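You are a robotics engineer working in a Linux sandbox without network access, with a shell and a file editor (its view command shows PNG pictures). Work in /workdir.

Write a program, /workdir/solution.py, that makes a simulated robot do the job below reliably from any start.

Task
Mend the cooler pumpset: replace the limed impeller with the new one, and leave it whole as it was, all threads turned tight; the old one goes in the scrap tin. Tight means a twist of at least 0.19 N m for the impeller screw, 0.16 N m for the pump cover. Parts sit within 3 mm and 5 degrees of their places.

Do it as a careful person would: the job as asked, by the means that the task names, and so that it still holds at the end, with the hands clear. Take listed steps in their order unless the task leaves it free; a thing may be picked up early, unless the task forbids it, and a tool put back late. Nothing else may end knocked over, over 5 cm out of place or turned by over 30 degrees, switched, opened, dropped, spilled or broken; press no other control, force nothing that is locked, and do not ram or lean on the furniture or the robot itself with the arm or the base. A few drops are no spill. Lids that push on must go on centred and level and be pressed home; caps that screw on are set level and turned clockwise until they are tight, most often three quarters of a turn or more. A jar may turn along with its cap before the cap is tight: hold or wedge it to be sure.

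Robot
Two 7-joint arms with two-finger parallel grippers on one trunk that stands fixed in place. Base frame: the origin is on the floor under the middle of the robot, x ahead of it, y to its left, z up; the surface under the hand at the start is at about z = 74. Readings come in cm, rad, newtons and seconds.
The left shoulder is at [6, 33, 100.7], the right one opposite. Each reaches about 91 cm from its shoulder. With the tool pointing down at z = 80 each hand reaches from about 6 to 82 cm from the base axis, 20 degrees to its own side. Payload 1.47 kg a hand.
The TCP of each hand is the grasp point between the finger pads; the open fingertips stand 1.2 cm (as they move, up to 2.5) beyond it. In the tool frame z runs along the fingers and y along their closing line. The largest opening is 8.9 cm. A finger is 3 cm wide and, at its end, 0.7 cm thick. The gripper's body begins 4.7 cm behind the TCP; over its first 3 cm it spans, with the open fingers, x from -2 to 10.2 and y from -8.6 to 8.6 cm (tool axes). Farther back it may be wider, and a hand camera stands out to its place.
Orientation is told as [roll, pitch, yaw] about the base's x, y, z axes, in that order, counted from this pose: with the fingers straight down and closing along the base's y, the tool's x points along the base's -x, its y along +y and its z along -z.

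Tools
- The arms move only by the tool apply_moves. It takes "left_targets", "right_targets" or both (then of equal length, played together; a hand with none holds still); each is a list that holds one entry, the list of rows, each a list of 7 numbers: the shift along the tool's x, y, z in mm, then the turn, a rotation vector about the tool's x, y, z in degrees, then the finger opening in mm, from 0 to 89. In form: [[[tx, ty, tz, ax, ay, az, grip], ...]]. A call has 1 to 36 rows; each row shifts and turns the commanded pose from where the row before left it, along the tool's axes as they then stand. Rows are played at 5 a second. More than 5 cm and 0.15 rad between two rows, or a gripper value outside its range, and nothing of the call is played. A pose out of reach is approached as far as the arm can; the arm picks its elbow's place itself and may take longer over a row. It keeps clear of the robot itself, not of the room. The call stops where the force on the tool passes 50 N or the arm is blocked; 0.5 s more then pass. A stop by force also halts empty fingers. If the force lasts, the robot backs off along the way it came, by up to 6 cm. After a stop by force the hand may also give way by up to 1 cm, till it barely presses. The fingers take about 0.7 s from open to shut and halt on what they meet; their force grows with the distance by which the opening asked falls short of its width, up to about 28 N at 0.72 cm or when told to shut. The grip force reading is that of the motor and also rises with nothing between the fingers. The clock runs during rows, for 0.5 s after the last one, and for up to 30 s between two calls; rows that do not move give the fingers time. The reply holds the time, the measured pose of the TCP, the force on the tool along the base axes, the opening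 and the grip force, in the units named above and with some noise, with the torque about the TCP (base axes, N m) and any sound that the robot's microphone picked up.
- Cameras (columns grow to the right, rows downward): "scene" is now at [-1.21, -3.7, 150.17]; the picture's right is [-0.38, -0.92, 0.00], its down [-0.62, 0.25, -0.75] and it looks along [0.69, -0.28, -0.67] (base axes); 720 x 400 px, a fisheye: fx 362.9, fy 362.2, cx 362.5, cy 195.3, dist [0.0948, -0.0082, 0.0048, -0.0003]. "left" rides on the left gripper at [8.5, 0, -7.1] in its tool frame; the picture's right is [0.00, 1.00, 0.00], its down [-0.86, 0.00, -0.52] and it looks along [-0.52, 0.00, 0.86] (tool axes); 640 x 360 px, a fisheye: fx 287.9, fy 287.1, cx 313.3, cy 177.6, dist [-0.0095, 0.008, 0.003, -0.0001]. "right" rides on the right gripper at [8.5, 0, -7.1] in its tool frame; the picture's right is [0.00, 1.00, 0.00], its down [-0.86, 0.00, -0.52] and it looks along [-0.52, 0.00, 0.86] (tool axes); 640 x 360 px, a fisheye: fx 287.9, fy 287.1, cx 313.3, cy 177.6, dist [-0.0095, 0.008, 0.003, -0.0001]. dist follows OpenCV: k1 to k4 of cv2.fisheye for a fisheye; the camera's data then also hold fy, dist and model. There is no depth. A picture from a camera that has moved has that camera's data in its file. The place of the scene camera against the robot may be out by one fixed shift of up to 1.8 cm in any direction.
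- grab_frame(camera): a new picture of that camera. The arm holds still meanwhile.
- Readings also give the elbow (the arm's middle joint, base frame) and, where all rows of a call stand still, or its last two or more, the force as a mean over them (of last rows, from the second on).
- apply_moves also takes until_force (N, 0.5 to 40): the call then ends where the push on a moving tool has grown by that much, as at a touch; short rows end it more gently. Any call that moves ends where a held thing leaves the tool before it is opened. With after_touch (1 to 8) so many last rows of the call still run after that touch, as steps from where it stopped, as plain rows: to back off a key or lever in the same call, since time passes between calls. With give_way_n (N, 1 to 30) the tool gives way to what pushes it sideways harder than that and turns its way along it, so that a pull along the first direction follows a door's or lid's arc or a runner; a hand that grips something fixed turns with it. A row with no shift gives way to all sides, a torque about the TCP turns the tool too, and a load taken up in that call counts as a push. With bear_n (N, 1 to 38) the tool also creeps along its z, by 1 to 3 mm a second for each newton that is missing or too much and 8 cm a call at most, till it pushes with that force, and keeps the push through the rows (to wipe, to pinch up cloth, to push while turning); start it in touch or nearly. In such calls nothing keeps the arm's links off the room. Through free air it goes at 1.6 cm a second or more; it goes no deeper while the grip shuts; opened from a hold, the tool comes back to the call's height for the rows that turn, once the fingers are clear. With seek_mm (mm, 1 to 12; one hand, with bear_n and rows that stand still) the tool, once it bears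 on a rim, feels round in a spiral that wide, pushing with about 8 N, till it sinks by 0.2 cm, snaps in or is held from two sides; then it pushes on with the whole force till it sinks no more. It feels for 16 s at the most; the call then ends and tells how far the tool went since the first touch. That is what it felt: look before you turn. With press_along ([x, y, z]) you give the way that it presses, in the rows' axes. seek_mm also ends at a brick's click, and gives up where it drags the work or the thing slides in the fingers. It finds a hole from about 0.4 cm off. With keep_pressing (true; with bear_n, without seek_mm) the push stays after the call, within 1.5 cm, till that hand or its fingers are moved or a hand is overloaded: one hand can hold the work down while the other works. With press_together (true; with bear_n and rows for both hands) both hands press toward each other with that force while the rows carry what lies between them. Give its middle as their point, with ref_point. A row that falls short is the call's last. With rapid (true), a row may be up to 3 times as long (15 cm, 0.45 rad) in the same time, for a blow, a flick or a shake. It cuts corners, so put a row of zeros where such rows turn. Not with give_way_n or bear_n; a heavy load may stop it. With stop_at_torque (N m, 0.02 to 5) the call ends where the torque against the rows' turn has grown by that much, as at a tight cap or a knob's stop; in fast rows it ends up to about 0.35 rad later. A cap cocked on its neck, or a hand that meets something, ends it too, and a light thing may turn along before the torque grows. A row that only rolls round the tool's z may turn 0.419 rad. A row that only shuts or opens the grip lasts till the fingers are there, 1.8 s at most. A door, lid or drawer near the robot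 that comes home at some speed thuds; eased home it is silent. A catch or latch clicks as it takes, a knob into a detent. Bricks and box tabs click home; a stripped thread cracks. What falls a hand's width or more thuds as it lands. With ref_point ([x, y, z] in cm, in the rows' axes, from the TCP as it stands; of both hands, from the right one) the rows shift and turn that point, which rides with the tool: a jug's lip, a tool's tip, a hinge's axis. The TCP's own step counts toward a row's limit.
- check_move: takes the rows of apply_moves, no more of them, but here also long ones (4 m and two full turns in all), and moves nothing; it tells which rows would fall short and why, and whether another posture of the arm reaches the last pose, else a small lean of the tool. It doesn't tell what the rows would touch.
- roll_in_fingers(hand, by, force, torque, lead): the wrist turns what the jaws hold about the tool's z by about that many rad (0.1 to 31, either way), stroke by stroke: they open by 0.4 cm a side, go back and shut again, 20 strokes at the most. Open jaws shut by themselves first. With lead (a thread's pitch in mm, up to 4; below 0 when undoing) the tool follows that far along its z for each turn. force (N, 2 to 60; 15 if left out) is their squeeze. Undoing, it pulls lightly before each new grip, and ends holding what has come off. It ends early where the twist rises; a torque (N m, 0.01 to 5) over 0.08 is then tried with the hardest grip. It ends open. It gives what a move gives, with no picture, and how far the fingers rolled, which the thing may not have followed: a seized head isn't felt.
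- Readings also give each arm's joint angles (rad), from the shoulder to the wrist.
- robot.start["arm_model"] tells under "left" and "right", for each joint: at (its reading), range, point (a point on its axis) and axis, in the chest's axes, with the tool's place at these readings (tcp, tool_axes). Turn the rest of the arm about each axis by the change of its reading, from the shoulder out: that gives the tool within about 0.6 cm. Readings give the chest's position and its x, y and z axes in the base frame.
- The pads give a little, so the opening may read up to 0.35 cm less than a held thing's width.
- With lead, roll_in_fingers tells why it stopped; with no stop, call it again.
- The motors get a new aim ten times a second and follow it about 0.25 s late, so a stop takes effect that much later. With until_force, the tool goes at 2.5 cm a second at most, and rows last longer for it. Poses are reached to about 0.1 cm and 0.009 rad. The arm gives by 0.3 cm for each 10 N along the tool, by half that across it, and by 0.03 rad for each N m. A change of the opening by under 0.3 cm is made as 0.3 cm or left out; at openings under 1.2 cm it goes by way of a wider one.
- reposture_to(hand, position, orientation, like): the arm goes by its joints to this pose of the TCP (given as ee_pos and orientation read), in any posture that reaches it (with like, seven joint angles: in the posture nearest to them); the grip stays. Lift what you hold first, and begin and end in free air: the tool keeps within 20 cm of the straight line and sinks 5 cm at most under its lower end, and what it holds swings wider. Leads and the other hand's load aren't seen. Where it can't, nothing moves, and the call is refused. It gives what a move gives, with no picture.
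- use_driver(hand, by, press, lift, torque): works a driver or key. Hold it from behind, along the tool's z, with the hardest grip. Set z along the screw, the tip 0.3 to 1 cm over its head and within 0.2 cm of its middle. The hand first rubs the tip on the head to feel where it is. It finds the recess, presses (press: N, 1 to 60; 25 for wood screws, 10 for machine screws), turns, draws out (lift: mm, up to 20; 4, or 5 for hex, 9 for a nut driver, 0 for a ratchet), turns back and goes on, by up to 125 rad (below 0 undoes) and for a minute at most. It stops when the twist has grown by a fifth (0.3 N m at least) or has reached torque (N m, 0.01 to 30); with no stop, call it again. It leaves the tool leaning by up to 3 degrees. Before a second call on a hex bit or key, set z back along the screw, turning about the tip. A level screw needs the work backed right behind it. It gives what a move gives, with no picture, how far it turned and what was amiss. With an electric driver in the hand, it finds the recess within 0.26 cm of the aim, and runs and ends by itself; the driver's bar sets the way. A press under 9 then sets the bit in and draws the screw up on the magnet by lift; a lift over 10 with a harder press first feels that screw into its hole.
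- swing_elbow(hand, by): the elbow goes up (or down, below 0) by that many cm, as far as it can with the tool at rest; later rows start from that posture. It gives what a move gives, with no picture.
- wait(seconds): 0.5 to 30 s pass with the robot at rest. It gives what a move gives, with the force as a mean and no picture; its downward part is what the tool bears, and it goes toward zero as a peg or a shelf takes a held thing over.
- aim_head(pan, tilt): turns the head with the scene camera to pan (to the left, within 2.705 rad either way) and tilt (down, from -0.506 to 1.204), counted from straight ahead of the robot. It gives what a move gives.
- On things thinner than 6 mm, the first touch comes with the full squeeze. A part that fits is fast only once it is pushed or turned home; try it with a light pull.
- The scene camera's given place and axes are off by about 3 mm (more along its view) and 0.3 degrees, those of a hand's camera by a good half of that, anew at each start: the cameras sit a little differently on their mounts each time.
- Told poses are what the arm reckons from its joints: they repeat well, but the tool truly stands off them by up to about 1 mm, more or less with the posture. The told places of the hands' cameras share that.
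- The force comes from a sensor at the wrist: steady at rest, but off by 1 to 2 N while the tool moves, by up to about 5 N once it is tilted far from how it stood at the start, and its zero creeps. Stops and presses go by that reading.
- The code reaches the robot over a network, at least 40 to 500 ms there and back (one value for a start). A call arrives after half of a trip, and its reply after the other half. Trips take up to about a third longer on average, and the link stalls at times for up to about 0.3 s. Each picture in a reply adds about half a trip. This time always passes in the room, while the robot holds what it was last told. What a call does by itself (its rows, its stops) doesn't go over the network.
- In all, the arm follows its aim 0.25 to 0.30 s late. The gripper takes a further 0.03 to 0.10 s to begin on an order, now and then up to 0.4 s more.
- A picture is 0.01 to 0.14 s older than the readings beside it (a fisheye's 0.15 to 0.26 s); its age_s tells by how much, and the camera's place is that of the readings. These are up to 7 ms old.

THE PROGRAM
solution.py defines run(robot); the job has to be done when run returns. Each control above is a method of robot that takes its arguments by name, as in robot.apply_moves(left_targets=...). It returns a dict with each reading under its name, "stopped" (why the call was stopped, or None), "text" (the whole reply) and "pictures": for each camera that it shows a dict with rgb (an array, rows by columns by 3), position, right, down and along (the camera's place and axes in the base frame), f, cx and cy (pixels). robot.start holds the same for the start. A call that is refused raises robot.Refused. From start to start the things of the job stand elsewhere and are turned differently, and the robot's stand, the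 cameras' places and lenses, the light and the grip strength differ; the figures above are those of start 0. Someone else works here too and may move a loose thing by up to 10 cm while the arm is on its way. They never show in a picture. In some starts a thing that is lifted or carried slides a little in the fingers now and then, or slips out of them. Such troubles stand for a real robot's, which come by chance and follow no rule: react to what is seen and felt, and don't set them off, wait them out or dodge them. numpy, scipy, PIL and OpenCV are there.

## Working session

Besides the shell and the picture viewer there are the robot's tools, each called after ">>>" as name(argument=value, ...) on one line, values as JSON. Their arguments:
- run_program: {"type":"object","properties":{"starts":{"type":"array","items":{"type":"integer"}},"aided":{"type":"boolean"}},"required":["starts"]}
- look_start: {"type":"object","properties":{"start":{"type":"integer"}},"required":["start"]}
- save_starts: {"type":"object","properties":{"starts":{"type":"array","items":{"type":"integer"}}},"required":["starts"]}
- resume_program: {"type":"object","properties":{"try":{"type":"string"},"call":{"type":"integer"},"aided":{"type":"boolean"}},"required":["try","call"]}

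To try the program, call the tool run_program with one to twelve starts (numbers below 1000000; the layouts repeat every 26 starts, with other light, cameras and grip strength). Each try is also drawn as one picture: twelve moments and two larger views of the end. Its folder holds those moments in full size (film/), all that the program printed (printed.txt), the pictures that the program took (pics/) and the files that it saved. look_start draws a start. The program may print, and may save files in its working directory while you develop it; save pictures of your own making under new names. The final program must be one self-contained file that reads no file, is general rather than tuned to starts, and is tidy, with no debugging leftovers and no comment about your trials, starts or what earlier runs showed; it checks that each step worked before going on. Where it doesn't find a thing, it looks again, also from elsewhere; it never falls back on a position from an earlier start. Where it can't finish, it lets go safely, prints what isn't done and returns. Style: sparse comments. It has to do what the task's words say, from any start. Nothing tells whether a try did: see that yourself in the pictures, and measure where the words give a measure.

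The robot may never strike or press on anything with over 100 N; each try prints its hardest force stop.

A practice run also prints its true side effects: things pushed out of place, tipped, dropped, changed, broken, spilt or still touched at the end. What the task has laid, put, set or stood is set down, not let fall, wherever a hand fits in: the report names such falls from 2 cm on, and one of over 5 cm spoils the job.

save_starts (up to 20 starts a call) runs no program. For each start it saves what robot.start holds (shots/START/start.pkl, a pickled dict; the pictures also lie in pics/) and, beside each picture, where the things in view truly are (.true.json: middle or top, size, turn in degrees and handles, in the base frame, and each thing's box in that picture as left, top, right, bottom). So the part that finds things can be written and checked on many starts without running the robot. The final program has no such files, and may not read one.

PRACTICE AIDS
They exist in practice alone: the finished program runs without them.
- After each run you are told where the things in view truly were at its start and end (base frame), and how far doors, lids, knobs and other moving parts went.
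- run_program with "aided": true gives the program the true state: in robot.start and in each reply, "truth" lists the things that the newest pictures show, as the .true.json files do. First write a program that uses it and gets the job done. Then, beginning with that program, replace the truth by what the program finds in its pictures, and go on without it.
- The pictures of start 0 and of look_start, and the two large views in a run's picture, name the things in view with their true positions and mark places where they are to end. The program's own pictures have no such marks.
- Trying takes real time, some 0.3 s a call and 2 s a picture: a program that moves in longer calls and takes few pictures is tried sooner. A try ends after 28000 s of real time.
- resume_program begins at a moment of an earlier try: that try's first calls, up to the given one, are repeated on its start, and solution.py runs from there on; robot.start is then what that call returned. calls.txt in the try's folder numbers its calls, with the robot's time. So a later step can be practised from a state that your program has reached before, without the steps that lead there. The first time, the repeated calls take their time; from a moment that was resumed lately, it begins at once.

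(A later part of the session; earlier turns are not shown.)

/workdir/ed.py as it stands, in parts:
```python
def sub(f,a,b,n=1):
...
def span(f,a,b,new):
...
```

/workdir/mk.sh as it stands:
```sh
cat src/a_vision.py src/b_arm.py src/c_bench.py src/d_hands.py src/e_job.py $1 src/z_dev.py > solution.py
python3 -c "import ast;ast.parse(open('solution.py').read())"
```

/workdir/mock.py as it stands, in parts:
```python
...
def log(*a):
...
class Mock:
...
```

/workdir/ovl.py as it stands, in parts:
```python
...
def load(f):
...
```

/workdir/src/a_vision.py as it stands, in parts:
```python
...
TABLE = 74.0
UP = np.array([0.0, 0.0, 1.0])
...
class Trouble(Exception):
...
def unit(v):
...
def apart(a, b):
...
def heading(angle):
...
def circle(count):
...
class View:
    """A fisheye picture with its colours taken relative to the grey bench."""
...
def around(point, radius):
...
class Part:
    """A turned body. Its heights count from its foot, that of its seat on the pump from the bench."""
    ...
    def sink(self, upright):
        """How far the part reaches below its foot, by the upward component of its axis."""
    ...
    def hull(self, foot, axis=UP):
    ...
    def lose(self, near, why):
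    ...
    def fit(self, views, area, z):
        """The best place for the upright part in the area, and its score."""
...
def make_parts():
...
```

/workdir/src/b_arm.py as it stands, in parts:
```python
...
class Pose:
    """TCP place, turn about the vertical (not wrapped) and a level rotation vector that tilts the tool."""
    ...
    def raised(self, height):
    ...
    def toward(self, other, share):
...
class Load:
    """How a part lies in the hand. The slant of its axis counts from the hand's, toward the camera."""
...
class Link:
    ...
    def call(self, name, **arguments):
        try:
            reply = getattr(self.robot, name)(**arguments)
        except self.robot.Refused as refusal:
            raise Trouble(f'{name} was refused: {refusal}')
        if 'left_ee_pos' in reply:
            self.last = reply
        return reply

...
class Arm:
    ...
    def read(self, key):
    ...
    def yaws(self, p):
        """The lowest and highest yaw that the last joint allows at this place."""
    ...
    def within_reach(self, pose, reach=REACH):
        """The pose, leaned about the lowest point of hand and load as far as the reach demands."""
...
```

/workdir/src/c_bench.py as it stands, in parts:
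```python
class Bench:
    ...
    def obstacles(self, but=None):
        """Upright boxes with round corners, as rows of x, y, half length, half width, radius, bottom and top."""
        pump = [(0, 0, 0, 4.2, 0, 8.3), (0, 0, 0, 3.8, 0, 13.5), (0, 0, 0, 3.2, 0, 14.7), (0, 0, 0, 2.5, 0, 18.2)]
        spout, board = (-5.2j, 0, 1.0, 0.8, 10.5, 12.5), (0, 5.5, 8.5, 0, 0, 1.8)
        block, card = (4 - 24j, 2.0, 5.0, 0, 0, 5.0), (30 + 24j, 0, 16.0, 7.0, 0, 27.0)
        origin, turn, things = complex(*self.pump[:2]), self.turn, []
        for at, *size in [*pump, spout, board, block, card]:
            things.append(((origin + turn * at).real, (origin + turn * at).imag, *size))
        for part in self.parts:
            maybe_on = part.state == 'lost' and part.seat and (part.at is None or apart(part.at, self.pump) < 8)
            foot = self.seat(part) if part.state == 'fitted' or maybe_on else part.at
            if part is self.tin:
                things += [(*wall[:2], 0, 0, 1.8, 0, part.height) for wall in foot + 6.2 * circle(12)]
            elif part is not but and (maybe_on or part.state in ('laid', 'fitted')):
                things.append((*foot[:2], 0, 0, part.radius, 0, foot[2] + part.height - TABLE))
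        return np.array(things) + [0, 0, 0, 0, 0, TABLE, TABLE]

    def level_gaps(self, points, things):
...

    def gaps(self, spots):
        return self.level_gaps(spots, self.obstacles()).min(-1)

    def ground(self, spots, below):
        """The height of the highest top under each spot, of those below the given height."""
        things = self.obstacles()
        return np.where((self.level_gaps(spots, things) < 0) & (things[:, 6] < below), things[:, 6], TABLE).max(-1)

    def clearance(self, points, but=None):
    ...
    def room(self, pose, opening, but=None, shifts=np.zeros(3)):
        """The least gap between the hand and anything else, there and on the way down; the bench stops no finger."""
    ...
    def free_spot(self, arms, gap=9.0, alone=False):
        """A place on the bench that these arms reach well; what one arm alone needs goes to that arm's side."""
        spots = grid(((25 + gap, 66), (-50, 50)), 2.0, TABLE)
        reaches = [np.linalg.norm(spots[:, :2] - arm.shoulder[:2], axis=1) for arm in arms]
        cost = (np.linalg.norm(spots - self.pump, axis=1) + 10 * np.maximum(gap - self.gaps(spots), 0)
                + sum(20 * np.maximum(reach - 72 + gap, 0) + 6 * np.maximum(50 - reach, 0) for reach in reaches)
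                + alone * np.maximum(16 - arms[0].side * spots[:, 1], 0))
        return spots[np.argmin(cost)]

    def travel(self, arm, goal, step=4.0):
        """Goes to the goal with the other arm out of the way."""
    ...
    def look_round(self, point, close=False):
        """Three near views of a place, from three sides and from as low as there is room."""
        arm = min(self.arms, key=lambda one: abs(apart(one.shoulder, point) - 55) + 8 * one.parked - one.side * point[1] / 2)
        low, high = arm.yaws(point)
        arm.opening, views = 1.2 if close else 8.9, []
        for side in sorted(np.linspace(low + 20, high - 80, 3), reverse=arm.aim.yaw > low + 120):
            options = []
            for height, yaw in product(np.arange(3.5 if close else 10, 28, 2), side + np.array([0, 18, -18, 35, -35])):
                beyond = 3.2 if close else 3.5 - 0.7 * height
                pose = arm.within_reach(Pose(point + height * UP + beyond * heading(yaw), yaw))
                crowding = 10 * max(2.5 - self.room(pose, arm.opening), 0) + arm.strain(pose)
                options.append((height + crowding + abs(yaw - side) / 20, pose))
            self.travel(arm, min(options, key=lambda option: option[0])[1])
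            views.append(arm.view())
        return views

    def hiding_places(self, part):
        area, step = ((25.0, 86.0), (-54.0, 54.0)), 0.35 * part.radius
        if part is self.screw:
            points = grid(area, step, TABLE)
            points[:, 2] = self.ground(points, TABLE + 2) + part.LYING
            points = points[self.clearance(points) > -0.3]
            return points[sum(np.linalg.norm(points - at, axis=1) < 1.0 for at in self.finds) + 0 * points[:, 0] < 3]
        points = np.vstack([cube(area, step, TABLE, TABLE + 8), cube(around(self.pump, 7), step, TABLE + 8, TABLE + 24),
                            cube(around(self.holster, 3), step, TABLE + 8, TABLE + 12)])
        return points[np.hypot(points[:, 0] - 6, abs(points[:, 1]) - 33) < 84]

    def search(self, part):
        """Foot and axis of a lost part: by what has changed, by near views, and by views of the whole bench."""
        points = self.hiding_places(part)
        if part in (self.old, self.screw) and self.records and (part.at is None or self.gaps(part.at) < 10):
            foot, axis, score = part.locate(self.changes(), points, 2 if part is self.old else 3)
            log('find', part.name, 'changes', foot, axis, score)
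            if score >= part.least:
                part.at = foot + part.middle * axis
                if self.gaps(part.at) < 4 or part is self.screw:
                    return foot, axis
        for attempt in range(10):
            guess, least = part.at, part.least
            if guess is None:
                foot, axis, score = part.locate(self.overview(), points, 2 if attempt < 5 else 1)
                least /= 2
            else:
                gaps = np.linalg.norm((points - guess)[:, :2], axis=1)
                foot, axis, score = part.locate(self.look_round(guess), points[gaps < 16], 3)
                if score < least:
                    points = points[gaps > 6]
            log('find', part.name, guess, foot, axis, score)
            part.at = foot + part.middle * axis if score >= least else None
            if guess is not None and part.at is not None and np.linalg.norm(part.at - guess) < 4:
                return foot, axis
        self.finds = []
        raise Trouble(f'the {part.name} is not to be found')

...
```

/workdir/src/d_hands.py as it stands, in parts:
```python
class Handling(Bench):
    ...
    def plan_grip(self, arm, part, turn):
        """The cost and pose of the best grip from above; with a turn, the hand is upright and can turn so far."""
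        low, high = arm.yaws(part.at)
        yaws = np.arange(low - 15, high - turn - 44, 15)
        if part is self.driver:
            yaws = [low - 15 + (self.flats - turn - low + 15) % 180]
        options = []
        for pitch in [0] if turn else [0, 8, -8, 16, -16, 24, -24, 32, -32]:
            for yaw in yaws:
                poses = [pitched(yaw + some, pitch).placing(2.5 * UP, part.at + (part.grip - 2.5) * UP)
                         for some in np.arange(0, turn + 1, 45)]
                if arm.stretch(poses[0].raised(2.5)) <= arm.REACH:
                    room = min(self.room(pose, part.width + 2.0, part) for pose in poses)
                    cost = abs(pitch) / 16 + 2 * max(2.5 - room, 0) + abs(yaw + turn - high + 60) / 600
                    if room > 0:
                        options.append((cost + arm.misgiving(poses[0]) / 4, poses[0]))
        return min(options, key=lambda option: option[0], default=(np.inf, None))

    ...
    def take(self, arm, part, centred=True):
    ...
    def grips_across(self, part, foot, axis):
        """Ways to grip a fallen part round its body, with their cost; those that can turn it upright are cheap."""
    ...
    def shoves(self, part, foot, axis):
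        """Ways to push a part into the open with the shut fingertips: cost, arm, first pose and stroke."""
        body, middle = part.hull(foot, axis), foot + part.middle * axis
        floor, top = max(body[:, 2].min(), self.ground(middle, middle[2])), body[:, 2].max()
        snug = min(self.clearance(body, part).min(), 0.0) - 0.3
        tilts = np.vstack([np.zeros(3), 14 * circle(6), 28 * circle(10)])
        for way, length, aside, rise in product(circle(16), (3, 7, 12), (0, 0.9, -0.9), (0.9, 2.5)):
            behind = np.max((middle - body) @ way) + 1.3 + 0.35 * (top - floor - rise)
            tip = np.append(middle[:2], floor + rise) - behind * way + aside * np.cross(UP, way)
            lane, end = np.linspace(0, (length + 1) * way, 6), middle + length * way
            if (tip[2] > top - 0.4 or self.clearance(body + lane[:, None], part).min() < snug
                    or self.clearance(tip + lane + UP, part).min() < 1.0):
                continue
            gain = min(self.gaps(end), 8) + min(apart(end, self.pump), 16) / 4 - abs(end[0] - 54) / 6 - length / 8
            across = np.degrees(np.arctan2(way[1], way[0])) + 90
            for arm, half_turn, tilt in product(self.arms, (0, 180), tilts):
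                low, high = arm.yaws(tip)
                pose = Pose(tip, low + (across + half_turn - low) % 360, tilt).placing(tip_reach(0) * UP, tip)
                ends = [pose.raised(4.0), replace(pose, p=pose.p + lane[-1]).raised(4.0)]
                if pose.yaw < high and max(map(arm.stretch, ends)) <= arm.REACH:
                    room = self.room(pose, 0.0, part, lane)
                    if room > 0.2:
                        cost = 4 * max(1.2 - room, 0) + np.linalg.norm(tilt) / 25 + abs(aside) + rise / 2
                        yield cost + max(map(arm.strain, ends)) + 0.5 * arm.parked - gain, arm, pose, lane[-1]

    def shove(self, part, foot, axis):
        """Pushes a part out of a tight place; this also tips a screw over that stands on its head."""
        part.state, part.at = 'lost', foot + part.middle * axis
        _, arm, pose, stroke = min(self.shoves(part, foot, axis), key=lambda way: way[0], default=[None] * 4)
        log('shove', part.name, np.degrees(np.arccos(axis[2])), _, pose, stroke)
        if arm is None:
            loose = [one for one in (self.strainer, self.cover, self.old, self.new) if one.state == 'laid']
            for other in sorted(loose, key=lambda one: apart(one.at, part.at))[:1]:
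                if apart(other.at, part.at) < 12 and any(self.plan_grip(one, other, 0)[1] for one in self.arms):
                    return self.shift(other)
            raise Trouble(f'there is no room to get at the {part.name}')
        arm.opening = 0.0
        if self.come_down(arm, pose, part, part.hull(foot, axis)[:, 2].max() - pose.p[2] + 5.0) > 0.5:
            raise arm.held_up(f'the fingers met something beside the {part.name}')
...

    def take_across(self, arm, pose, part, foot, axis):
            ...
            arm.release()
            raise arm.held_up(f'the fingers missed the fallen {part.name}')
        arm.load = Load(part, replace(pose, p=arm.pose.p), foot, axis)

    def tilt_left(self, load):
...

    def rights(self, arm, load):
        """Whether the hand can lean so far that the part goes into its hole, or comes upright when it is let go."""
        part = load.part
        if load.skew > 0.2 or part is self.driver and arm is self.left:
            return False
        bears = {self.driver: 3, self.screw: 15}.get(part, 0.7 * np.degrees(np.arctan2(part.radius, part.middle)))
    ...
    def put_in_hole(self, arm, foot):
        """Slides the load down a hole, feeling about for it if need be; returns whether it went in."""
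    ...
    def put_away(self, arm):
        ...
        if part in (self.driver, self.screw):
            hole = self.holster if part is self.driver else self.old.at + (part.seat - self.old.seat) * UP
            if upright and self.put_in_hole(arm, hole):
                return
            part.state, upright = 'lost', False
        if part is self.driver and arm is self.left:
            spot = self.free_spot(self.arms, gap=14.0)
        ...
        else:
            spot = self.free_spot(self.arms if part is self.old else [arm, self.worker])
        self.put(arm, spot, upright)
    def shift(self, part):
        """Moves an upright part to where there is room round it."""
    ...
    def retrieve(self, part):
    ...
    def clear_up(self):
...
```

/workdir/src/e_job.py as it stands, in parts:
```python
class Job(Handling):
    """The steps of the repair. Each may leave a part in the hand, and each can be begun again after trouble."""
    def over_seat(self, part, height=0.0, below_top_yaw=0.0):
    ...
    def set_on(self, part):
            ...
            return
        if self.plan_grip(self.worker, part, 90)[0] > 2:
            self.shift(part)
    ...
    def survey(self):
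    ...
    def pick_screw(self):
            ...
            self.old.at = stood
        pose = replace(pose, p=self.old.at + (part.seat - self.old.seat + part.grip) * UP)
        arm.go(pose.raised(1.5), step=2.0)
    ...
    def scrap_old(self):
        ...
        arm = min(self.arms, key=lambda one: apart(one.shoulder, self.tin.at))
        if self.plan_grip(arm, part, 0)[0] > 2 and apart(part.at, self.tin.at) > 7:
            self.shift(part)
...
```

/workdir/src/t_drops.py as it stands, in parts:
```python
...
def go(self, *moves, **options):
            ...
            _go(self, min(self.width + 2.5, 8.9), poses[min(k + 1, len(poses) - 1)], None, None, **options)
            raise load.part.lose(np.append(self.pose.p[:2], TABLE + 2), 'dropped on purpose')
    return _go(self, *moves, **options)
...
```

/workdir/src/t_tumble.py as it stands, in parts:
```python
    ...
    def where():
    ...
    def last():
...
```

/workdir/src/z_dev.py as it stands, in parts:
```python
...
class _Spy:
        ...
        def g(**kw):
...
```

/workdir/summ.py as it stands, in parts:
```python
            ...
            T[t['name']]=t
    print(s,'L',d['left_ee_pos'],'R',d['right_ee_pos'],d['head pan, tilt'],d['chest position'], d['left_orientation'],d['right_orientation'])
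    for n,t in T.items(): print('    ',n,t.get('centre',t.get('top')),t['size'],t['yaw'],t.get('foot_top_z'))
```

```bash
cd /workdir; python3 mock.py 2>&1 | cut -c1-150; cat > mock3.py <<'EOF'
# shove/grip planners on parts lying against things
import sys,time
names=sys.argv[1].split(','); N=int(sys.argv[2]); sys.argv=sys.argv[:1]
exec(open('mock.py').read().split("for s in ([int")[0])
rng=np.random.default_rng(2)
TILTS={'screw':(61,61,180),'cover':(90,125,180,0),'strainer':(90,0),'driver':(80,),'old':(110,0)}
for name in names:
  for k in range(N):
    s=int(rng.integers(26))
    d=pickle.load(open(f'shots/{s}/start.pkl','rb')); T={}
    for c in ['scene','left','right']:
        for t in json.load(open(f'shots/{s}/pics/000_{c}.true.json'))['things']: T[t['name']]=t
    c=np.array(T['pump strainer']['centre'])
    TR={'strainer':c,'new impeller':T['new impeller']['centre'],'screwdriver':c+[4,-27,0],'scrap tin':T['kpump scrap']['top']}
    M=Mock(d); job=Job(M); job.survey(); part=getattr(job,name); tilt=rng.choice(TILTS[name])
    for q in (job.strainer,job.cover): q.at=job.free_spot([job.worker],alone=True); q.state='laid'
    if name=='screw': job.old.at=job.free_spot(job.arms); job.old.state='laid'; job.new.state='fitted'
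    part.state,part.at='lost',job.pump+50
    onboard=name in('screw','old') and rng.random()<0.3
    while True:
        p=job.pump+[rng.uniform(-14,14),rng.uniform(-34 if name=='driver' else -16,16),1.8*onboard]
        axis=np.sin(np.radians(tilt))*heading(rng.uniform(0,360))+np.cos(np.radians(tilt))*UP
        foot=p+part.sink(axis[2])*UP-part.middle*axis*[1,1,0]
        body=part.hull(foot,axis); body=np.vstack([body,(body+body.mean(0))/2,body.mean(0)])
        cl=job.clearance(body+0.3*UP*onboard*0,part) if not onboard else job.clearance(body+[0,0,1.5],part)
        if 0<cl.min()<(0.5 if not onboard else 9) and abs(job.ground(p,p[2]+1)-p[2])<.1: break
    out=[]; t0=time.time()
    for r in range(5):
        part.at=foot+part.middle*axis
        if axis[2]>0.99 and name!='screw':
            cost=min(job.plan_grip(a,Part(**{**{f:getattr(part,f) for f in ('name','outline','looks','middle','width','grip')},'at':foot}),0)[0] for a in job.arms)*2
        else: cost=min((g[0] for g in job.grips_across(part,foot,axis)),default=99)
        if cost<=16: out.append('GRIP %.0f'%cost); break
        c2,arm,pose,stroke=min(job.shoves(part,foot,axis),key=lambda w:w[0],default=[None]*4)
        if arm is None: out.append('STUCK(%.0f)'%cost); break
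        foot=foot+stroke-unit(stroke); arm.mishaps.append(pose)
        if name=='screw': axis=np.sin(np.radians(61))*-unit(stroke)+np.cos(np.radians(61))*UP
        mid=foot+part.middle*axis; foot[2]=job.ground(mid,mid[2])+part.sink(axis[2])
        out.append('shove%s %.0f %s t%d'%(arm.name[0],c2,stroke[:2].round(),np.linalg.norm(pose.tilt)))
    print(s,name,tilt,(p-job.pump).round(1),'ax',axis[:2].round(1),' | '.join(out),'%.0fs'%(time.time()-t0),flush=True)
EOF
(python3 mock3.py driver 22 > /tmp/m1.txt 2>&1 &  python3 mock3.py screw,old 12 > /tmp/m2.txt 2>&1; wait); cat /tmp/m1.txt /tmp/m2.txt
```

```text
0 [ 43 -19] [(56, -22), (50, -8), (44, 2)] t 560 calls 176 pics 18 stretch 64.30 j7 2.62 
1 [ 47 -23] [(58, -28), (50, -10), (50, 2)] t 563 calls 179 pics 18 stretch 64.21 j7 2.62 
2 [ 51 -17] [(50, -6), (58, -28), (50, 8)] t 567 calls 179 pics 18 stretch 64.39 j7 2.88 
3 [ 52 -19] [(50, -8), (58, -30), (50, 6)] t 557 calls 176 pics 18 stretch 64.30 j7 2.88 
4 [51  1] [(56, 22), (52, 12), (52, -10)] t 561 calls 177 pics 18 stretch 64.30 j7 2.62 
5 [ 45 -19] [(56, -22), (50, -8), (48, 4)] t 557 calls 176 pics 18 stretch 64.30 j7 2.62 
6 [ 60 -24] [(50, -10), (58, -36), (52, 4)] t 565 calls 179 pics 18 stretch 64.21 j7 2.88 
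7 [ 59 -23] [(50, -10), (58, -34), (52, 4)] t 572 calls 182 pics 18 stretch 64.21 j7 2.88 
8 [ 76 -12] [(56, -22), (50, -8), (50, 4), (46, 14)] t 577 calls 183 pics 19 stretch 64.39 j7 2.62 
9 [ 53 -20] [(50, -8), (58, -30), (50, 6)] t 567 calls 179 pics 18 stretch 64.39 j7 2.62 
10 [53 -7] [(50, 8), (54, 20), (44, -2)] t 560 calls 177 pics 18 stretch 64.30 j7 2.62 
11 [ 49 -18] [(58, -28), (50, -8), (52, 4)] t 563 calls 179 pics 18 stretch 64.21 j7 2.62 
12 [ 70 -17] [(56, -22), (50, -8), (50, 4), (46, 14)] t 578 calls 183 pics 19 stretch 64.30 j7 2.62 
13 [ 77 -19] [(58, -28), (50, -10), (52, 4), (40, 4)] t 587 calls 186 pics 19 stretch 64.39 j7 2.62 
14 [ 56 -22] [(50, -8), (58, -34), (48, 4)] t 558 calls 176 pics 18 stretch 64.30 j7 2.62 
15 [ 56 -28] [(50, -10), (58, -40), (44, 2)] t 567 calls 179 pics 18 stretch 64.21 j7 2.62 
16 [47 -6] [(50, 8), (54, 18), (54, 0), (50, -6), (54, 18)] t 594 calls 191 pics 20 stretch 64.30 j7 2.62 
17 [ 57 -18] [(58, -30), (54, -8), (56, 4), (62, -42)] t 583 calls 186 pics 19 stretch 64.40 j7 2.62 
18 [ 51 -24] [(50, -8), (58, -16), (50, 6)] t 563 calls 179 pics 18 stretch 64.39 j7 2.62 
19 [ 54 -11] [(58, -28), (58, -42), (50, 0), (50, 12)] t 585 calls 186 pics 19 stretch 64.40 j7 2.62 
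20 [50 -6] [(58, -18), (58, -32), (50, 4)] t 565 calls 179 pics 18 stretch 64.39 j7 2.62 
21 [ 70 -23] [(58, -28), (50, -10), (52, 4)] t 564 calls 179 pics 18 stretch 64.21 j7 2.62 
22 [ 72 -18] [(56, -22), (50, -8), (50, 4)] t 558 calls 176 pics 18 stretch 64.30 j7 2.62 
23 [ 71 -21] [(58, -28), (50, -10), (52, 4), (40, 4)] t 587 calls 186 pics 19 stretch 64.36 j7 2.62 
24 [ 38 -13] [(58, -18), (50, -8), (50, 4)] t 565 calls 179 pics 18 stretch 64.39 j7 2.62 
25 [50 -6] [(58, -28), (58, -42), (52, 4)] t 562 calls 179 pics 18 stretch 64.21 j7 2.62 
21 driver 80 [  1.5 -31.9   0. ] ax [-0.3  0.9] GRIP 10 0s
6 driver 80 [ -6.8 -10.7   0. ] ax [ 0.4 -0.9] GRIP 8 0s
13 driver 80 [  3.9 -16.    0. ] ax [-0.3 -0.9] GRIP 6 0s
3 driver 80 [-8.9  6.   0. ] ax [-0.7 -0.7] GRIP 12 0s
23 driver 80 [ 10.7 -12.1   0. ] ax [-0.7 -0.7] shover -5 [ 3. -7.] t14 | GRIP 6 3s
7 driver 80 [ -7.9 -11.3   0. ] ax [0.6 0.8] shovel -4 [-7. -3.] t14 | GRIP 0 2s
16 driver 80 [-1.2 11.5  0. ] ax [0.7 0.6] shovel -4 [-4.  0.] t0 | shovel -3 [-4.  0.] t14 | shovel 3 [-2.  4.] t14 | STUCK(99) 5s
24 driver 80 [ -9.8 -23.4   0. ] ax [-0.9 -0.4] GRIP 8 0s
24 driver 80 [-7.8  6.   0. ] ax [ 0.4 -0.9] shover -7 [-5. 12.] t28 | GRIP 0 5s
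11 driver 80 [-11.2 -22.6   0. ] ax [0.6 0.8] GRIP 7 0s
19 driver 80 [ 1.8 15.3  0. ] ax [-0.3  0.9] GRIP 5 0s
16 driver 80 [ -2.4 -11.2   0. ] ax [0.3 0.9] GRIP 11 0s
20 driver 80 [12.8  2.9  0. ] ax [ 1. -0.] GRIP 6 0s
20 driver 80 [ -5.6 -27.4   0. ] ax [ 0.9 -0.4] shover -7 [-12.   5.] t0 | GRIP 3 3s
2 driver 80 [ 9.9 -1.9  0. ] ax [0.6 0.8] shover -3 [ 5. 12.] t28 | shovel -6 [-0. -4.] t28 | GRIP 10 7s
11 driver 80 [-0.1 11.   0. ] ax [ 0.7 -0.7] shovel -8 [-13.   0.] t14 | GRIP 6 4s
4 driver 80 [-10.3   0.2   0. ] ax [-0.6  0.8] shovel -0 [-4. -2.] t14 | shovel -1 [-3.  3.] t0 | shover -5 [4. 0.] t0 | shover -5 [-12.  -5.] t14 | GRIP 0 7s
10 driver 80 [-6.6 12.3  0. ] ax [-0.9 -0.5] shovel -5 [12.  5.] t14 | GRIP 1 3s
3 driver 80 [10.5 -9.3  0. ] ax [ 0.7 -0.7] GRIP 6 0s
6 driver 80 [  8.1 -16.8   0. ] ax [-0.9 -0.5] GRIP 1 0s
23 driver 80 [ -2.  -17.9   0. ] ax [ 0.6 -0.8] shover -1 [2. 4.] t14 | shover -2 [-2. -4.] t14 | shover 0 [0. 4.] t28 | shovel -2 [ 4. -2.] t28 | GRIP 10 4s
10 driver 80 [  5.6 -30.8   0. ] ax [0.9 0.4] shover -7 [-12.  -5.] t14 | GRIP 6 3s
21 screw 61 [ 5.1 -3.5  1.8] ax [0.3 0.8] shover -1 [ -5. -12.] t14 | GRIP 4 2s
8 screw 61 [-11.  -12.7   0. ] ax [0.8 0.3] shovel -6 [-12.  -5.] t28 | GRIP 1 2s
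11 screw 180 [-10.8 -15.4   0. ] ax [0.3 0.8] shovel -6 [ -5. -12.] t28 | GRIP 1 2s
9 screw 61 [ 4.8 -9.4  0. ] ax [0.8 0.3] shover -2 [-12.  -5.] t0 | GRIP 0 1s
4 screw 61 [-12.2  10.5   0. ] ax [0.6 0.6] shovel 1 [-4.  2.] t27 | shover -6 [-9. -9.] t28 | GRIP 0 4s
19 screw 61 [-13.6  13.    0. ] ax [0.1 0.9] GRIP 2 0s
12 screw 61 [-12.9 -15.5   0. ] ax [0.3 0.8] shovel -4 [ -5. -12.] t28 | GRIP 1 1s
1 screw 180 [-0.8 -5.3  1.8] ax [ 0. -0.] STUCK(99) 1s
14 screw 61 [ 4.4 -9.5  0. ] ax [-0.9  0. ] shover -1 [13.  0.] t14 | GRIP 1 1s
19 screw 180 [-5.3  3.   1.8] ax [0.6 0.6] shover -6 [-9. -9.] t14 | GRIP 1 3s
14 screw 61 [-3.2  9.9  0. ] ax [-0.1  0.9] GRIP 3 0s
8 screw 61 [ 5.1 14.7  0. ] ax [-0.1 -0.9] GRIP 5 0s
17 old 0 [ 1.9 10.4  0. ] ax [0. 0.] GRIP 9 0s
0 old 0 [ -8.  -11.7   0. ] ax [0. 0.] GRIP 7 0s
21 old 110 [-0.4  8.4  1.8] ax [0.2 0.9] GRIP 6 0s
14 old 0 [7.8 2.7 0. ] ax [0. 0.] shovel -1 [ 0. 13.] t28 | GRIP 0 1s
5 old 0 [0.1 8.3 1.8] ax [0. 0.] GRIP 5 0s
21 old 0 [-10.3   0.5   0. ] ax [0. 0.] GRIP 7 0s
6 old 0 [ 2.5 -7.9  1.8] ax [0. 0.] GRIP 6 0s
20 old 110 [-10.2 -13.5   0. ] ax [ 0.2 -0.9] GRIP 11 0s
20 old 110 [5.3 5.2 1.8] ax [0.  0.9] GRIP 8 0s
17 old 110 [-12.2  10.5   0. ] ax [-0.9 -0. ] GRIP 10 0s
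22 old 0 [-7.6  4.7  0. ] ax [0. 0.] GRIP 9 0s
23 old 0 [3.8 7.9 1.8] ax [0. 0.] GRIP 4 0s
```

```bash
cd /workdir; cat > /tmp/e2.py <<'EOF'
from ed import *
A,B,C,D,E='a_vision.py','b_arm.py','c_bench.py','d_hands.py','e_job.py'
span(C,'''        for part in self.parts:
            maybe_on''','''        return np.array(things)''','''        things += [(*wall[:2], 0, 0, 1.8, 0, self.tin.height) for wall in self.tin.at + 6.2 * circle(12)]
        for part in (part for part in self.parts if part not in (but, self.tin)):
            lost = part.state == 'lost'
            if part.state == 'fitted' or lost and (part.at is None or apart(part.at, self.pump) < 8):
                things.append((*self.pump[:2], 0, 0, part.radius, 0, part.seat + part.height))
            if part.state == 'laid':
                things.append((*part.at[:2], 0, 0, part.radius, 0, part.at[2] + part.height - TABLE))
            elif lost and part.at is not None:
                things.append((*part.at[:2], 0, 0, 1.2 * part.radius, 0, part.at[2] + part.radius - TABLE))
''')
sub(C,'''    def gaps(self, spots):
        return self.level_gaps(spots, self.obstacles()).min(-1)''','''    def gaps(self, spots, but=None):
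        return self.level_gaps(spots, self.obstacles(but)).min(-1)''')
sub(C,'''        things = self.obstacles()
        return np.where((self''','''        things = self.obstacles(self.screw)
        return np.where((self''')
sub(C,'self.room(pose, arm.opening), 0)','self.room(pose, arm.opening, self.screw), 0)')
sub(C,'self.clearance(points) > -0.3','self.clearance(points, part) > -0.3')
sub(C,'self.gaps(part.at) < 10','self.gaps(part.at, part) < 10')
sub(C,'self.gaps(part.at) < 4','self.gaps(part.at, part) < 4')
sub(D,'min(self.gaps(end), 8)','min(self.gaps(end, part), 8)')
sub(D,'''14 * circle(6), 28 * circle(10)])''','''14 * circle(6), 27 * circle(8), 40 * circle(8)])''')
span(D,'''        _, arm, pose, stroke = min(self.shoves''','''        arm.opening = 0.0''','''        cost, arm, pose, stroke = min(self.shoves(part, foot, axis), key=lambda way: way[0], default=[np.inf] * 4)
        log('shove', part.name, np.degrees(np.arccos(axis[2])), cost, pose, stroke)
        for other in (self.strainer, self.cover, self.old, self.new):
            if cost > -2 and other.state == 'laid' and apart(other.at, part.at) < other.radius + part.radius + 5:
                if min(self.plan_grip(one, other, 0)[0] for one in self.arms) < 6:
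                    return self.shift(other)
        if np.isinf(cost):
            raise Trouble(f'there is no room to get at the {part.name}')
''')
sub(D,'''    def rights(self, arm, load):''','''    def hole(self, part):
        """Where a part that cannot stand by itself is kept: in its block, or in the limed impeller's bore."""
        if part is self.screw:
            return self.old.at + (part.seat - self.old.seat) * UP
        return self.holster if part is self.driver else None

    def rights(self, arm, load):''')
sub(D,'''        part = load.part
        if load.skew > 0.2 or part is self.driver and arm is self.left:
''','''        part, hole = load.part, self.hole(load.part)
        if load.skew > 0.2 or hole is not None and apart(hole, arm.shoulder) > 76:
''')
sub(D,'''            hole = self.holster if part is self.driver else self.old.at + (part.seat - self.old.seat) * UP
            if upright and self.put_in_hole(arm, hole):''','''            if upright and self.put_in_hole(arm, self.hole(part)):''')
sub(D,'''            part.state, upright = 'lost', False
''','''            part.state, part.at, upright = 'lost', None, False
''')
sub(D,'''            spot = self.free_spot(self.arms if part is self.old else [arm, self.worker])''','''            spot = self.free_spot([arm, self.worker] + [self.left] * (part is self.old))''')
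sub(D,'''        arm.load = Load(part, replace(pose, p=arm.pose.p), foot, axis)
''','''        arm.load, part.at = Load(part, replace(pose, p=arm.pose.p), foot, axis), None
''')
sub(E,'90)[0] > 2:','90)[0] > 3.2:',2)
sub(E,'0)[0] > 2 and','0)[0] > 3.2 and')
sub(E,'''        pose = replace(pose, p=self.old.at + (part.seat - self.old.seat + part.grip) * UP)''','''        pose = replace(pose, p=self.hole(part) + part.grip * UP)''')
EOF
python3 /tmp/e2.py && sh mk.sh && python3 mock.py 2>&1 | cut -c1-100 | awk 'NF' | sed 's/ calls.*//' ; python3 mock2.py 2>&1 | cut -c1-150 | tail -14
```

```text
0 [ 43 -19] [(56, -22), (50, -8), (44, 2)] t 560
1 [ 47 -23] [(58, -28), (50, -10), (50, 2)] t 563
2 [ 51 -17] [(50, -6), (58, -28), (50, 8)] t 567
3 [ 52 -19] [(50, -8), (58, -30), (50, 6)] t 557
4 [51  1] [(56, 22), (52, 12), (52, -10)] t 561
5 [ 45 -19] [(56, -22), (50, -8), (48, 4)] t 557
6 [ 60 -24] [(50, -10), (58, -36), (52, 4)] t 565
7 [ 59 -23] [(50, -10), (58, -34), (52, 4)] t 572
8 [ 76 -12] [(56, -22), (50, -8), (50, 4), (46, 14)] t 577
9 [ 53 -20] [(50, -8), (58, -30), (50, 6)] t 567
10 [53 -7] [(50, 8), (54, 20), (42, -2)] t 560
11 [ 49 -18] [(58, -28), (50, -8), (52, 4)] t 563
12 [ 70 -17] [(56, -22), (50, -8), (50, 4)] t 558
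13 [ 77 -19] [(58, -28), (50, -10), (52, 4), (40, 4)] t 587
14 [ 56 -22] [(50, -8), (58, -34), (48, 4)] t 558
15 [ 56 -28] [(50, -10), (58, -40), (44, 2)] t 567
16 [47 -6] [(50, 8), (54, 18), (36, -8), (54, 18)] t 581
17 [ 57 -18] [(58, -30), (54, -8), (56, 4)] t 567
18 [ 51 -24] [(50, -8), (58, -16), (50, 6)] t 563
19 [ 54 -11] [(58, -28), (58, -42), (50, 0), (50, 12)] t 585
20 [50 -6] [(58, -18), (58, -32), (50, 4)] t 565
21 [ 70 -23] [(58, -28), (50, -10), (52, 4)] t 564
22 [ 72 -18] [(56, -22), (50, -8), (50, 4)] t 558
23 [ 71 -21] [(58, -28), (50, -10), (52, 4), (40, 4)] t 587
24 [ 38 -13] [(58, -18), (50, -8), (50, 4)] t 565
25 [50 -6] [(58, -28), (58, -42), (52, 4)] t 562
0 screw 61 [55. 36.] cost 0.0 slant 61 skew 0.0 left rights True -> [49. -7. 81.] strain 0.0 0.3s 0.5s
Traceback (most recent call last):
  File "/workdir/mock2.py", line 25, in <module>
    cost,arm,pose=min(job.grips_across(part,foot,axis),key=lambda g:g[0])
                  ~~~^^^^^^^^^^^^^^^^^^^^^^^^^^^^^^^^^^^^^^^^^^^^^^^^^^^^
ValueError: min() iterable argument is empty
```

```bash
cd /workdir; python3 mock.py 16 2>&1 | grep -E "STEP|plan|put|survey" | cut -c1-130
```

```text
  >> STEP survey
  >> survey strainer [65.   5.  87.5] 0.9
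  >> survey screwdriver [ 69.   -22.    74.76] 0.9
  >> survey new impeller [47.  -6.5 74. ] 0.9
  >> survey scrap tin [63.  30.2 74. ] 0.9
  >> STEP locate_pump
  >> STEP remove_strainer
  >> put strainer [50.  8. 74.] -1.5
  >> STEP remove_cover
  >> put cover [54. 18. 74.] -1.4999999977906668
  >> STEP loosen_screw
  >> plan screwdriver 4.266506972021612 Pose(p=array([ 69.  , -22.  ,  81.95]), yaw=np.float64(-270.0), tilt=array([-0., -0.,  0.]
  >> STEP remove_impeller
  >> put limed impeller [36. -8. 74.] -1.5000000038004373
  >> STEP fit_impeller
  >> plan new impeller 0.0 Pose(p=array([47.  , -6.5 , 78.15]), yaw=np.float64(136.0674996837402), tilt=array([-0., -0.,  0.]))
  >> STEP fit_screw
  >> STEP tighten_screw
  >> plan screwdriver 4.274840305354945 Pose(p=array([ 69.  , -22.  ,  81.95]), yaw=np.float64(-275.0), tilt=array([-0.,  0.,  0.]
  >> STEP fit_cover
  >> plan cover 0.025 Pose(p=array([54. , 18. , 76.7]), yaw=np.float64(267.64597536373867), tilt=array([ 0., -0.,  0.]))
  >> put cover [54. 18. 74.] -1.499999999992454
  >> plan cover 4.854713723801643 Pose(p=array([54. , 18. , 76.7]), yaw=np.float64(177.64597536373867), tilt=array([-0., -0.,  0.]
  >> STEP fit_strainer
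  >> plan strainer 0.17500000000000004 Pose(p=array([50.  ,  8.  , 82.65]), yaw=np.float64(45.395549253995085), tilt=array([-0.,  
  >> STEP scrap_old
  >> plan limed impeller 4.7369515717340015e-17 Pose(p=array([36.  , -8.  , 78.15]), yaw=np.float64(216.1932073055647), tilt=array
  >> put limed impeller [63.  30.2 74.4] -1.4999999968786852
  >> STEP stand_back
```

```bash
cd /workdir; cat > /tmp/e3.py <<'EOF'
from ed import *
A,B,C,D,E='a_vision.py','b_arm.py','c_bench.py','d_hands.py','e_job.py'
sub(D,'                    if room > 0:\n','                    if room > -0.3:\n')
sub(C,'10 * np.maximum(gap - self.gaps(spots), 0)','25 * np.maximum(gap - self.gaps(spots), 0)')
EOF
python3 /tmp/e3.py && sh mk.sh && python3 mock.py 2>&1 | cut -c1-100 | awk 'NF' | sed 's/ calls.*//' | paste - - ; cat > /tmp/c.py <<'EOF'
from ovl import *
import pickle
P=make_parts()
for s in (345,350,359,360,0,1,2):
    d=pickle.load(open(f'shots/{s}/start.pkl','rb')); out=[]
    for c in ('scene','left','right'):
        T={t['name']:t for t in json.load(open(f'shots/{s}/pics/000_{c}.true.json'))['things']}
        if 'new impeller' in T and 'box' in T['new impeller']:
            v=View(d['pictures'][c]); at=np.array(T['new impeller']['centre']); f,sc=P[3].fit([v],around(at,3),74)
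            x0,y0,x1,y1=T['new impeller']['box']; r,g,b=np.median(v.rgb[(y0*2+y1)//3:(y0+2*y1)//3+1,(2*x0+x1)//3:(x0+2*x1)//3+1].reshape(-1,3),0)+.02
            out.append('%s %.2f rg %.2f gb %.2f lv %.2f'%(c,sc,(r-g)/(r+g),(g-b)/(g+b),(r+g+b)/3))
    print(s,out)
EOF
cp /tmp/c.py c_.py; python3 c_.py
```

```text
0 [ 43 -19] [(56, -22), (50, -8), (44, 2)] t 560	1 [ 47 -23] [(58, -28), (50, -10), (50, 2)] t 563
2 [ 51 -17] [(50, -6), (58, -28), (50, 8)] t 567	3 [ 52 -19] [(50, -8), (58, -30), (48, 6)] t 557
4 [51  1] [(56, 22), (48, 12), (52, -10)] t 562	5 [ 45 -19] [(56, -22), (50, -8), (48, 4)] t 557
6 [ 60 -24] [(50, -10), (58, -36), (52, 4)] t 565	7 [ 59 -23] [(50, -10), (58, -34), (52, 4)] t 572
8 [ 76 -12] [(56, -22), (50, -8), (50, 4), (44, 14)] t 577	9 [ 53 -20] [(50, -8), (58, -30), (50, 6)] t 567
10 [53 -7] [(50, 8), (54, 20), (42, -2)] t 560	11 [ 49 -18] [(58, -28), (50, -8), (52, 4)] t 563
12 [ 70 -17] [(56, -22), (50, -8), (50, 4)] t 558	13 [ 77 -19] [(58, -28), (50, -10), (52, 4), (40, 4)] t 587
14 [ 56 -22] [(50, -8), (58, -34), (46, 4)] t 558	15 [ 56 -28] [(50, -10), (58, -40), (44, 2)] t 567
16 [47 -6] [(50, 8), (56, 46), (36, -8)] t 565	17 [ 57 -18] [(58, -30), (52, -8), (56, 4)] t 569
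18 [ 51 -24] [(50, -8), (58, -34), (50, 6)] t 567	19 [ 54 -11] [(58, -28), (58, -42), (50, 0), (50, 12)] t 585
20 [50 -6] [(58, -18), (58, -32), (50, 6)] t 565	21 [ 70 -23] [(58, -28), (50, -10), (52, 4)] t 564
22 [ 72 -18] [(56, -22), (50, -8), (50, 4)] t 558	23 [ 71 -21] [(58, -28), (50, -10), (52, 4), (40, 4)] t 587
24 [ 38 -13] [(58, -18), (50, -8), (50, 4)] t 565	25 [50 -6] [(58, -28), (58, -42), (52, 4)] t 562
345 ['scene 0.66 rg 0.35 gb 0.59 lv 0.57', 'left 0.67 rg 0.36 gb 0.59 lv 0.49', 'right 0.61 rg 0.34 gb 0.52 lv 0.66']
350 ['scene 0.64 rg 0.36 gb 0.58 lv 0.45', 'left 0.45 rg 0.35 gb 0.47 lv 0.48', 'right 0.64 rg 0.34 gb 0.55 lv 0.56']
359 ['scene 0.63 rg 0.33 gb 0.52 lv 0.56', 'left 0.50 rg 0.34 gb 0.48 lv 0.45', 'right 0.65 rg 0.34 gb 0.50 lv 0.51']
360 ['scene 0.57 rg 0.36 gb 0.55 lv 0.37', 'right 0.63 rg 0.35 gb 0.60 lv 0.38']
0 ['scene 0.66 rg 0.35 gb 0.53 lv 0.54', 'left 0.66 rg 0.35 gb 0.48 lv 0.55', 'right 0.73 rg 0.33 gb 0.49 lv 0.59']
1 ['scene 0.85 rg 0.35 gb 0.55 lv 0.62', 'left 0.69 rg 0.34 gb 0.50 lv 0.53', 'right 0.67 rg 0.33 gb 0.45 lv 0.57']
2 ['scene 0.70 rg 0.36 gb 0.58 lv 0.54', 'left 0.62 rg 0.35 gb 0.58 lv 0.53', 'right 0.71 rg 0.35 gb 0.53 lv 0.56']
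```

```bash
cd /workdir; cat > src/t_loop.py <<'EOF'


_go = Arm.go
_plan = {'armed': None}

def go(self, *moves, **options):
    load = self.load
    if load and len(moves) > 5 and not options.get('empty') and _plan['armed'] is load.part:
        _plan['armed'] = None
        poses = [m for m in moves if m is not None]
        k = int(_plan['rng'].uniform(0.2, 0.95) * len(poses))
        _go(self, *poses[:k + 1], **options)
        log('DROP', load.part.name, self.pose.p)
        _go(self, min(self.width + 2.5, 8.9), poses[min(k + 1, len(poses) - 1)], None, None, **options)
        raise load.part.lose(np.append(self.pose.p[:2], TABLE + 2), 'dropped on purpose')
    return _go(self, *moves, **options)

Arm.go = go

class Late(Exception): pass

def run(robot):
    rng = _plan['rng'] = np.random.default_rng(int(abs(robot.start['left_ee_pos'][0] * 1000 + robot.start['right_ee_pos'][2] * 37000)))
    job = Job(robot)
    call = job.link.call
    def timed(name, **kw):
        if job.link.last['clock'] > 1350: raise Late
        return call(name, **kw)
    job.link.call = timed
    def do(step):
        for _ in range(7):
            try:
                job.clear_up()
                log('STEP', step.__name__)
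                step()
                job.left.mishaps, job.right.mishaps = [], []
                return
            except Trouble as t:
                log('TROUBLE', t)
        raise Late
    def carry(part, back=False):
        done = []
        def step():
            if done: return
            arm = job.right if part is job.driver else job.worker
            if job.plan_grip(arm, part, 90)[0] > 3.2 and part is not job.driver: job.shift(part)
            job.take(arm, part)
            if part is job.driver: arm.go(arm.within_reach(arm.aim.raised(part.entry + 0.7)), step=1.0)
            done.append(1)
            goal = Pose(job.pump + (19.5 + part.grip + 1.5) * UP, arm.yaws(job.pump)[1])
            if not back: _plan['armed'] = part
            job.travel(arm, goal, step=3.0)
            _plan['armed'] = part
            job.put_away(arm)
        step.__name__ = 'carry ' + part.name
        return step
    def screw_trip():
        done = []
        def step():
            part = job.screw
            if part.state == 'lost':
                job.old.at = job.old.fit(job.look_round(job.old.at + UP), around(job.old.at, 12.0), TABLE)[0]
                job.retrieve(part)
            if done: return
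            job.pick_screw()
            done.append(1)
            job.worker.go(job.worker.aim.raised(1.8), step=0.5)
            _plan['armed'] = part
            job.travel(job.worker, job.over_seat(part, 2.9).raised(0.0).toward(job.over_seat(part, 2.9), 0) if 0 else replace(job.over_seat(part, 2.9), p=job.over_seat(part, 2.9).p + 2.5 * heading(rng.uniform(0, 360))), step=3.0)
        step.__name__ = 'screw trip'
        return step
    try:
        for step in (job.survey, job.locate_pump, job.remove_strainer, job.remove_cover): do(step)
        log('PUMP', job.pump)
        if MODE(job, rng):
            while True:
                part = rng.choice([job.driver] * 6 + [job.cover, job.cover, job.new, job.strainer])
                do(carry(part, part is job.driver and rng.random() < 0.3))
                do(job.remove_strainer); do(job.remove_cover)
        do(job.loosen_screw)
        if rng.random() < 0.6: _plan['armed'] = job.old
        do(job.remove_impeller)
        do(job.fit_impeller)
        while True: do(screw_trip())
    except Late:
        log('END')

def MODE(job, rng):
    return job.tin.at[0] % 1 < -1 or int(round(job.pump[1] / 5)) % 2 != 0
EOF
python3 - <<'EOF'
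import json
for s in range(26):
    T={}
    for c in ['scene','left','right']:
        for t in json.load(open(f'/workdir/shots/{s}/pics/000_{c}.true.json'))['things']: T[t['name']]=t
    print(s,T['pump strainer']['centre'][:2],T['new impeller']['centre'][:2],T['kpump scrap']['top'][:2],end=' | ')
EOF
```

```text
0 [65.0, -5.0] [43.8, -19.0] [58.8, 13.2] | 1 [65.0, -10.0] [47.8, -23.1] [60.7, 18.5] | 2 [65.0, 0.0] [51.7, -17.9] [69.0, 30.1] | 3 [65.0, -5.0] [52.9, -19.2] [58.0, 20.9] | 4 [65.0, 5.0] [51.9, 1.9] [67.1, 35.5] | 5 [65.0, -5.0] [45.4, -19.8] [62.9, 14.4] | 6 [65.0, -10.0] [60.6, -24.5] [57.6, 23.6] | 7 [65.0, -10.0] [59.7, -23.2] [65.3, 20.6] | 8 [65.0, -5.0] [76.9, -12.1] [73.0, 18.1] | 9 [65.0, 0.0] [53.0, -20.1] [74.1, 22.4] | 10 [65.0, 5.0] [53.4, -7.5] [59.4, 36.2] | 11 [65.0, -10.0] [49.2, -18.9] [63.5, 23.9] | 12 [65.0, -5.0] [70.2, -17.4] [64.8, 19.2] | 13 [65.0, -10.0] [77.3, -19.0] [71.9, 15.9] | 14 [65.0, -5.0] [56.0, -22.0] [57.9, 17.2] | 15 [65.0, -10.0] [56.2, -28.8] [60.3, 8.7] | 16 [65.0, 5.0] [47.0, -6.5] [63.0, 30.2] | 17 [70.0, -15.0] [57.2, -18.2] [73.9, 15.6] | 18 [65.0, 0.0] [51.5, -24.4] [66.3, 19.1] | 19 [65.0, -10.0] [54.2, -11.1] [77.7, 14.9] | 20 [65.0, 0.0] [50.4, -6.8] [68.8, 22.3] | 21 [65.0, -10.0] [70.3, -23.3] [63.6, 25.3] | 22 [65.0, -5.0] [72.7, -18.2] [73.5, 27.4] | 23 [65.0, -10.0] [71.3, -21.3] [73.7, 7.5] | 24 [65.0, 0.0] [38.5, -13.7] [69.0, 19.2] | 25 [65.0, -10.0] [50.1, -6.8] [71.2, 12.4] | 
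```

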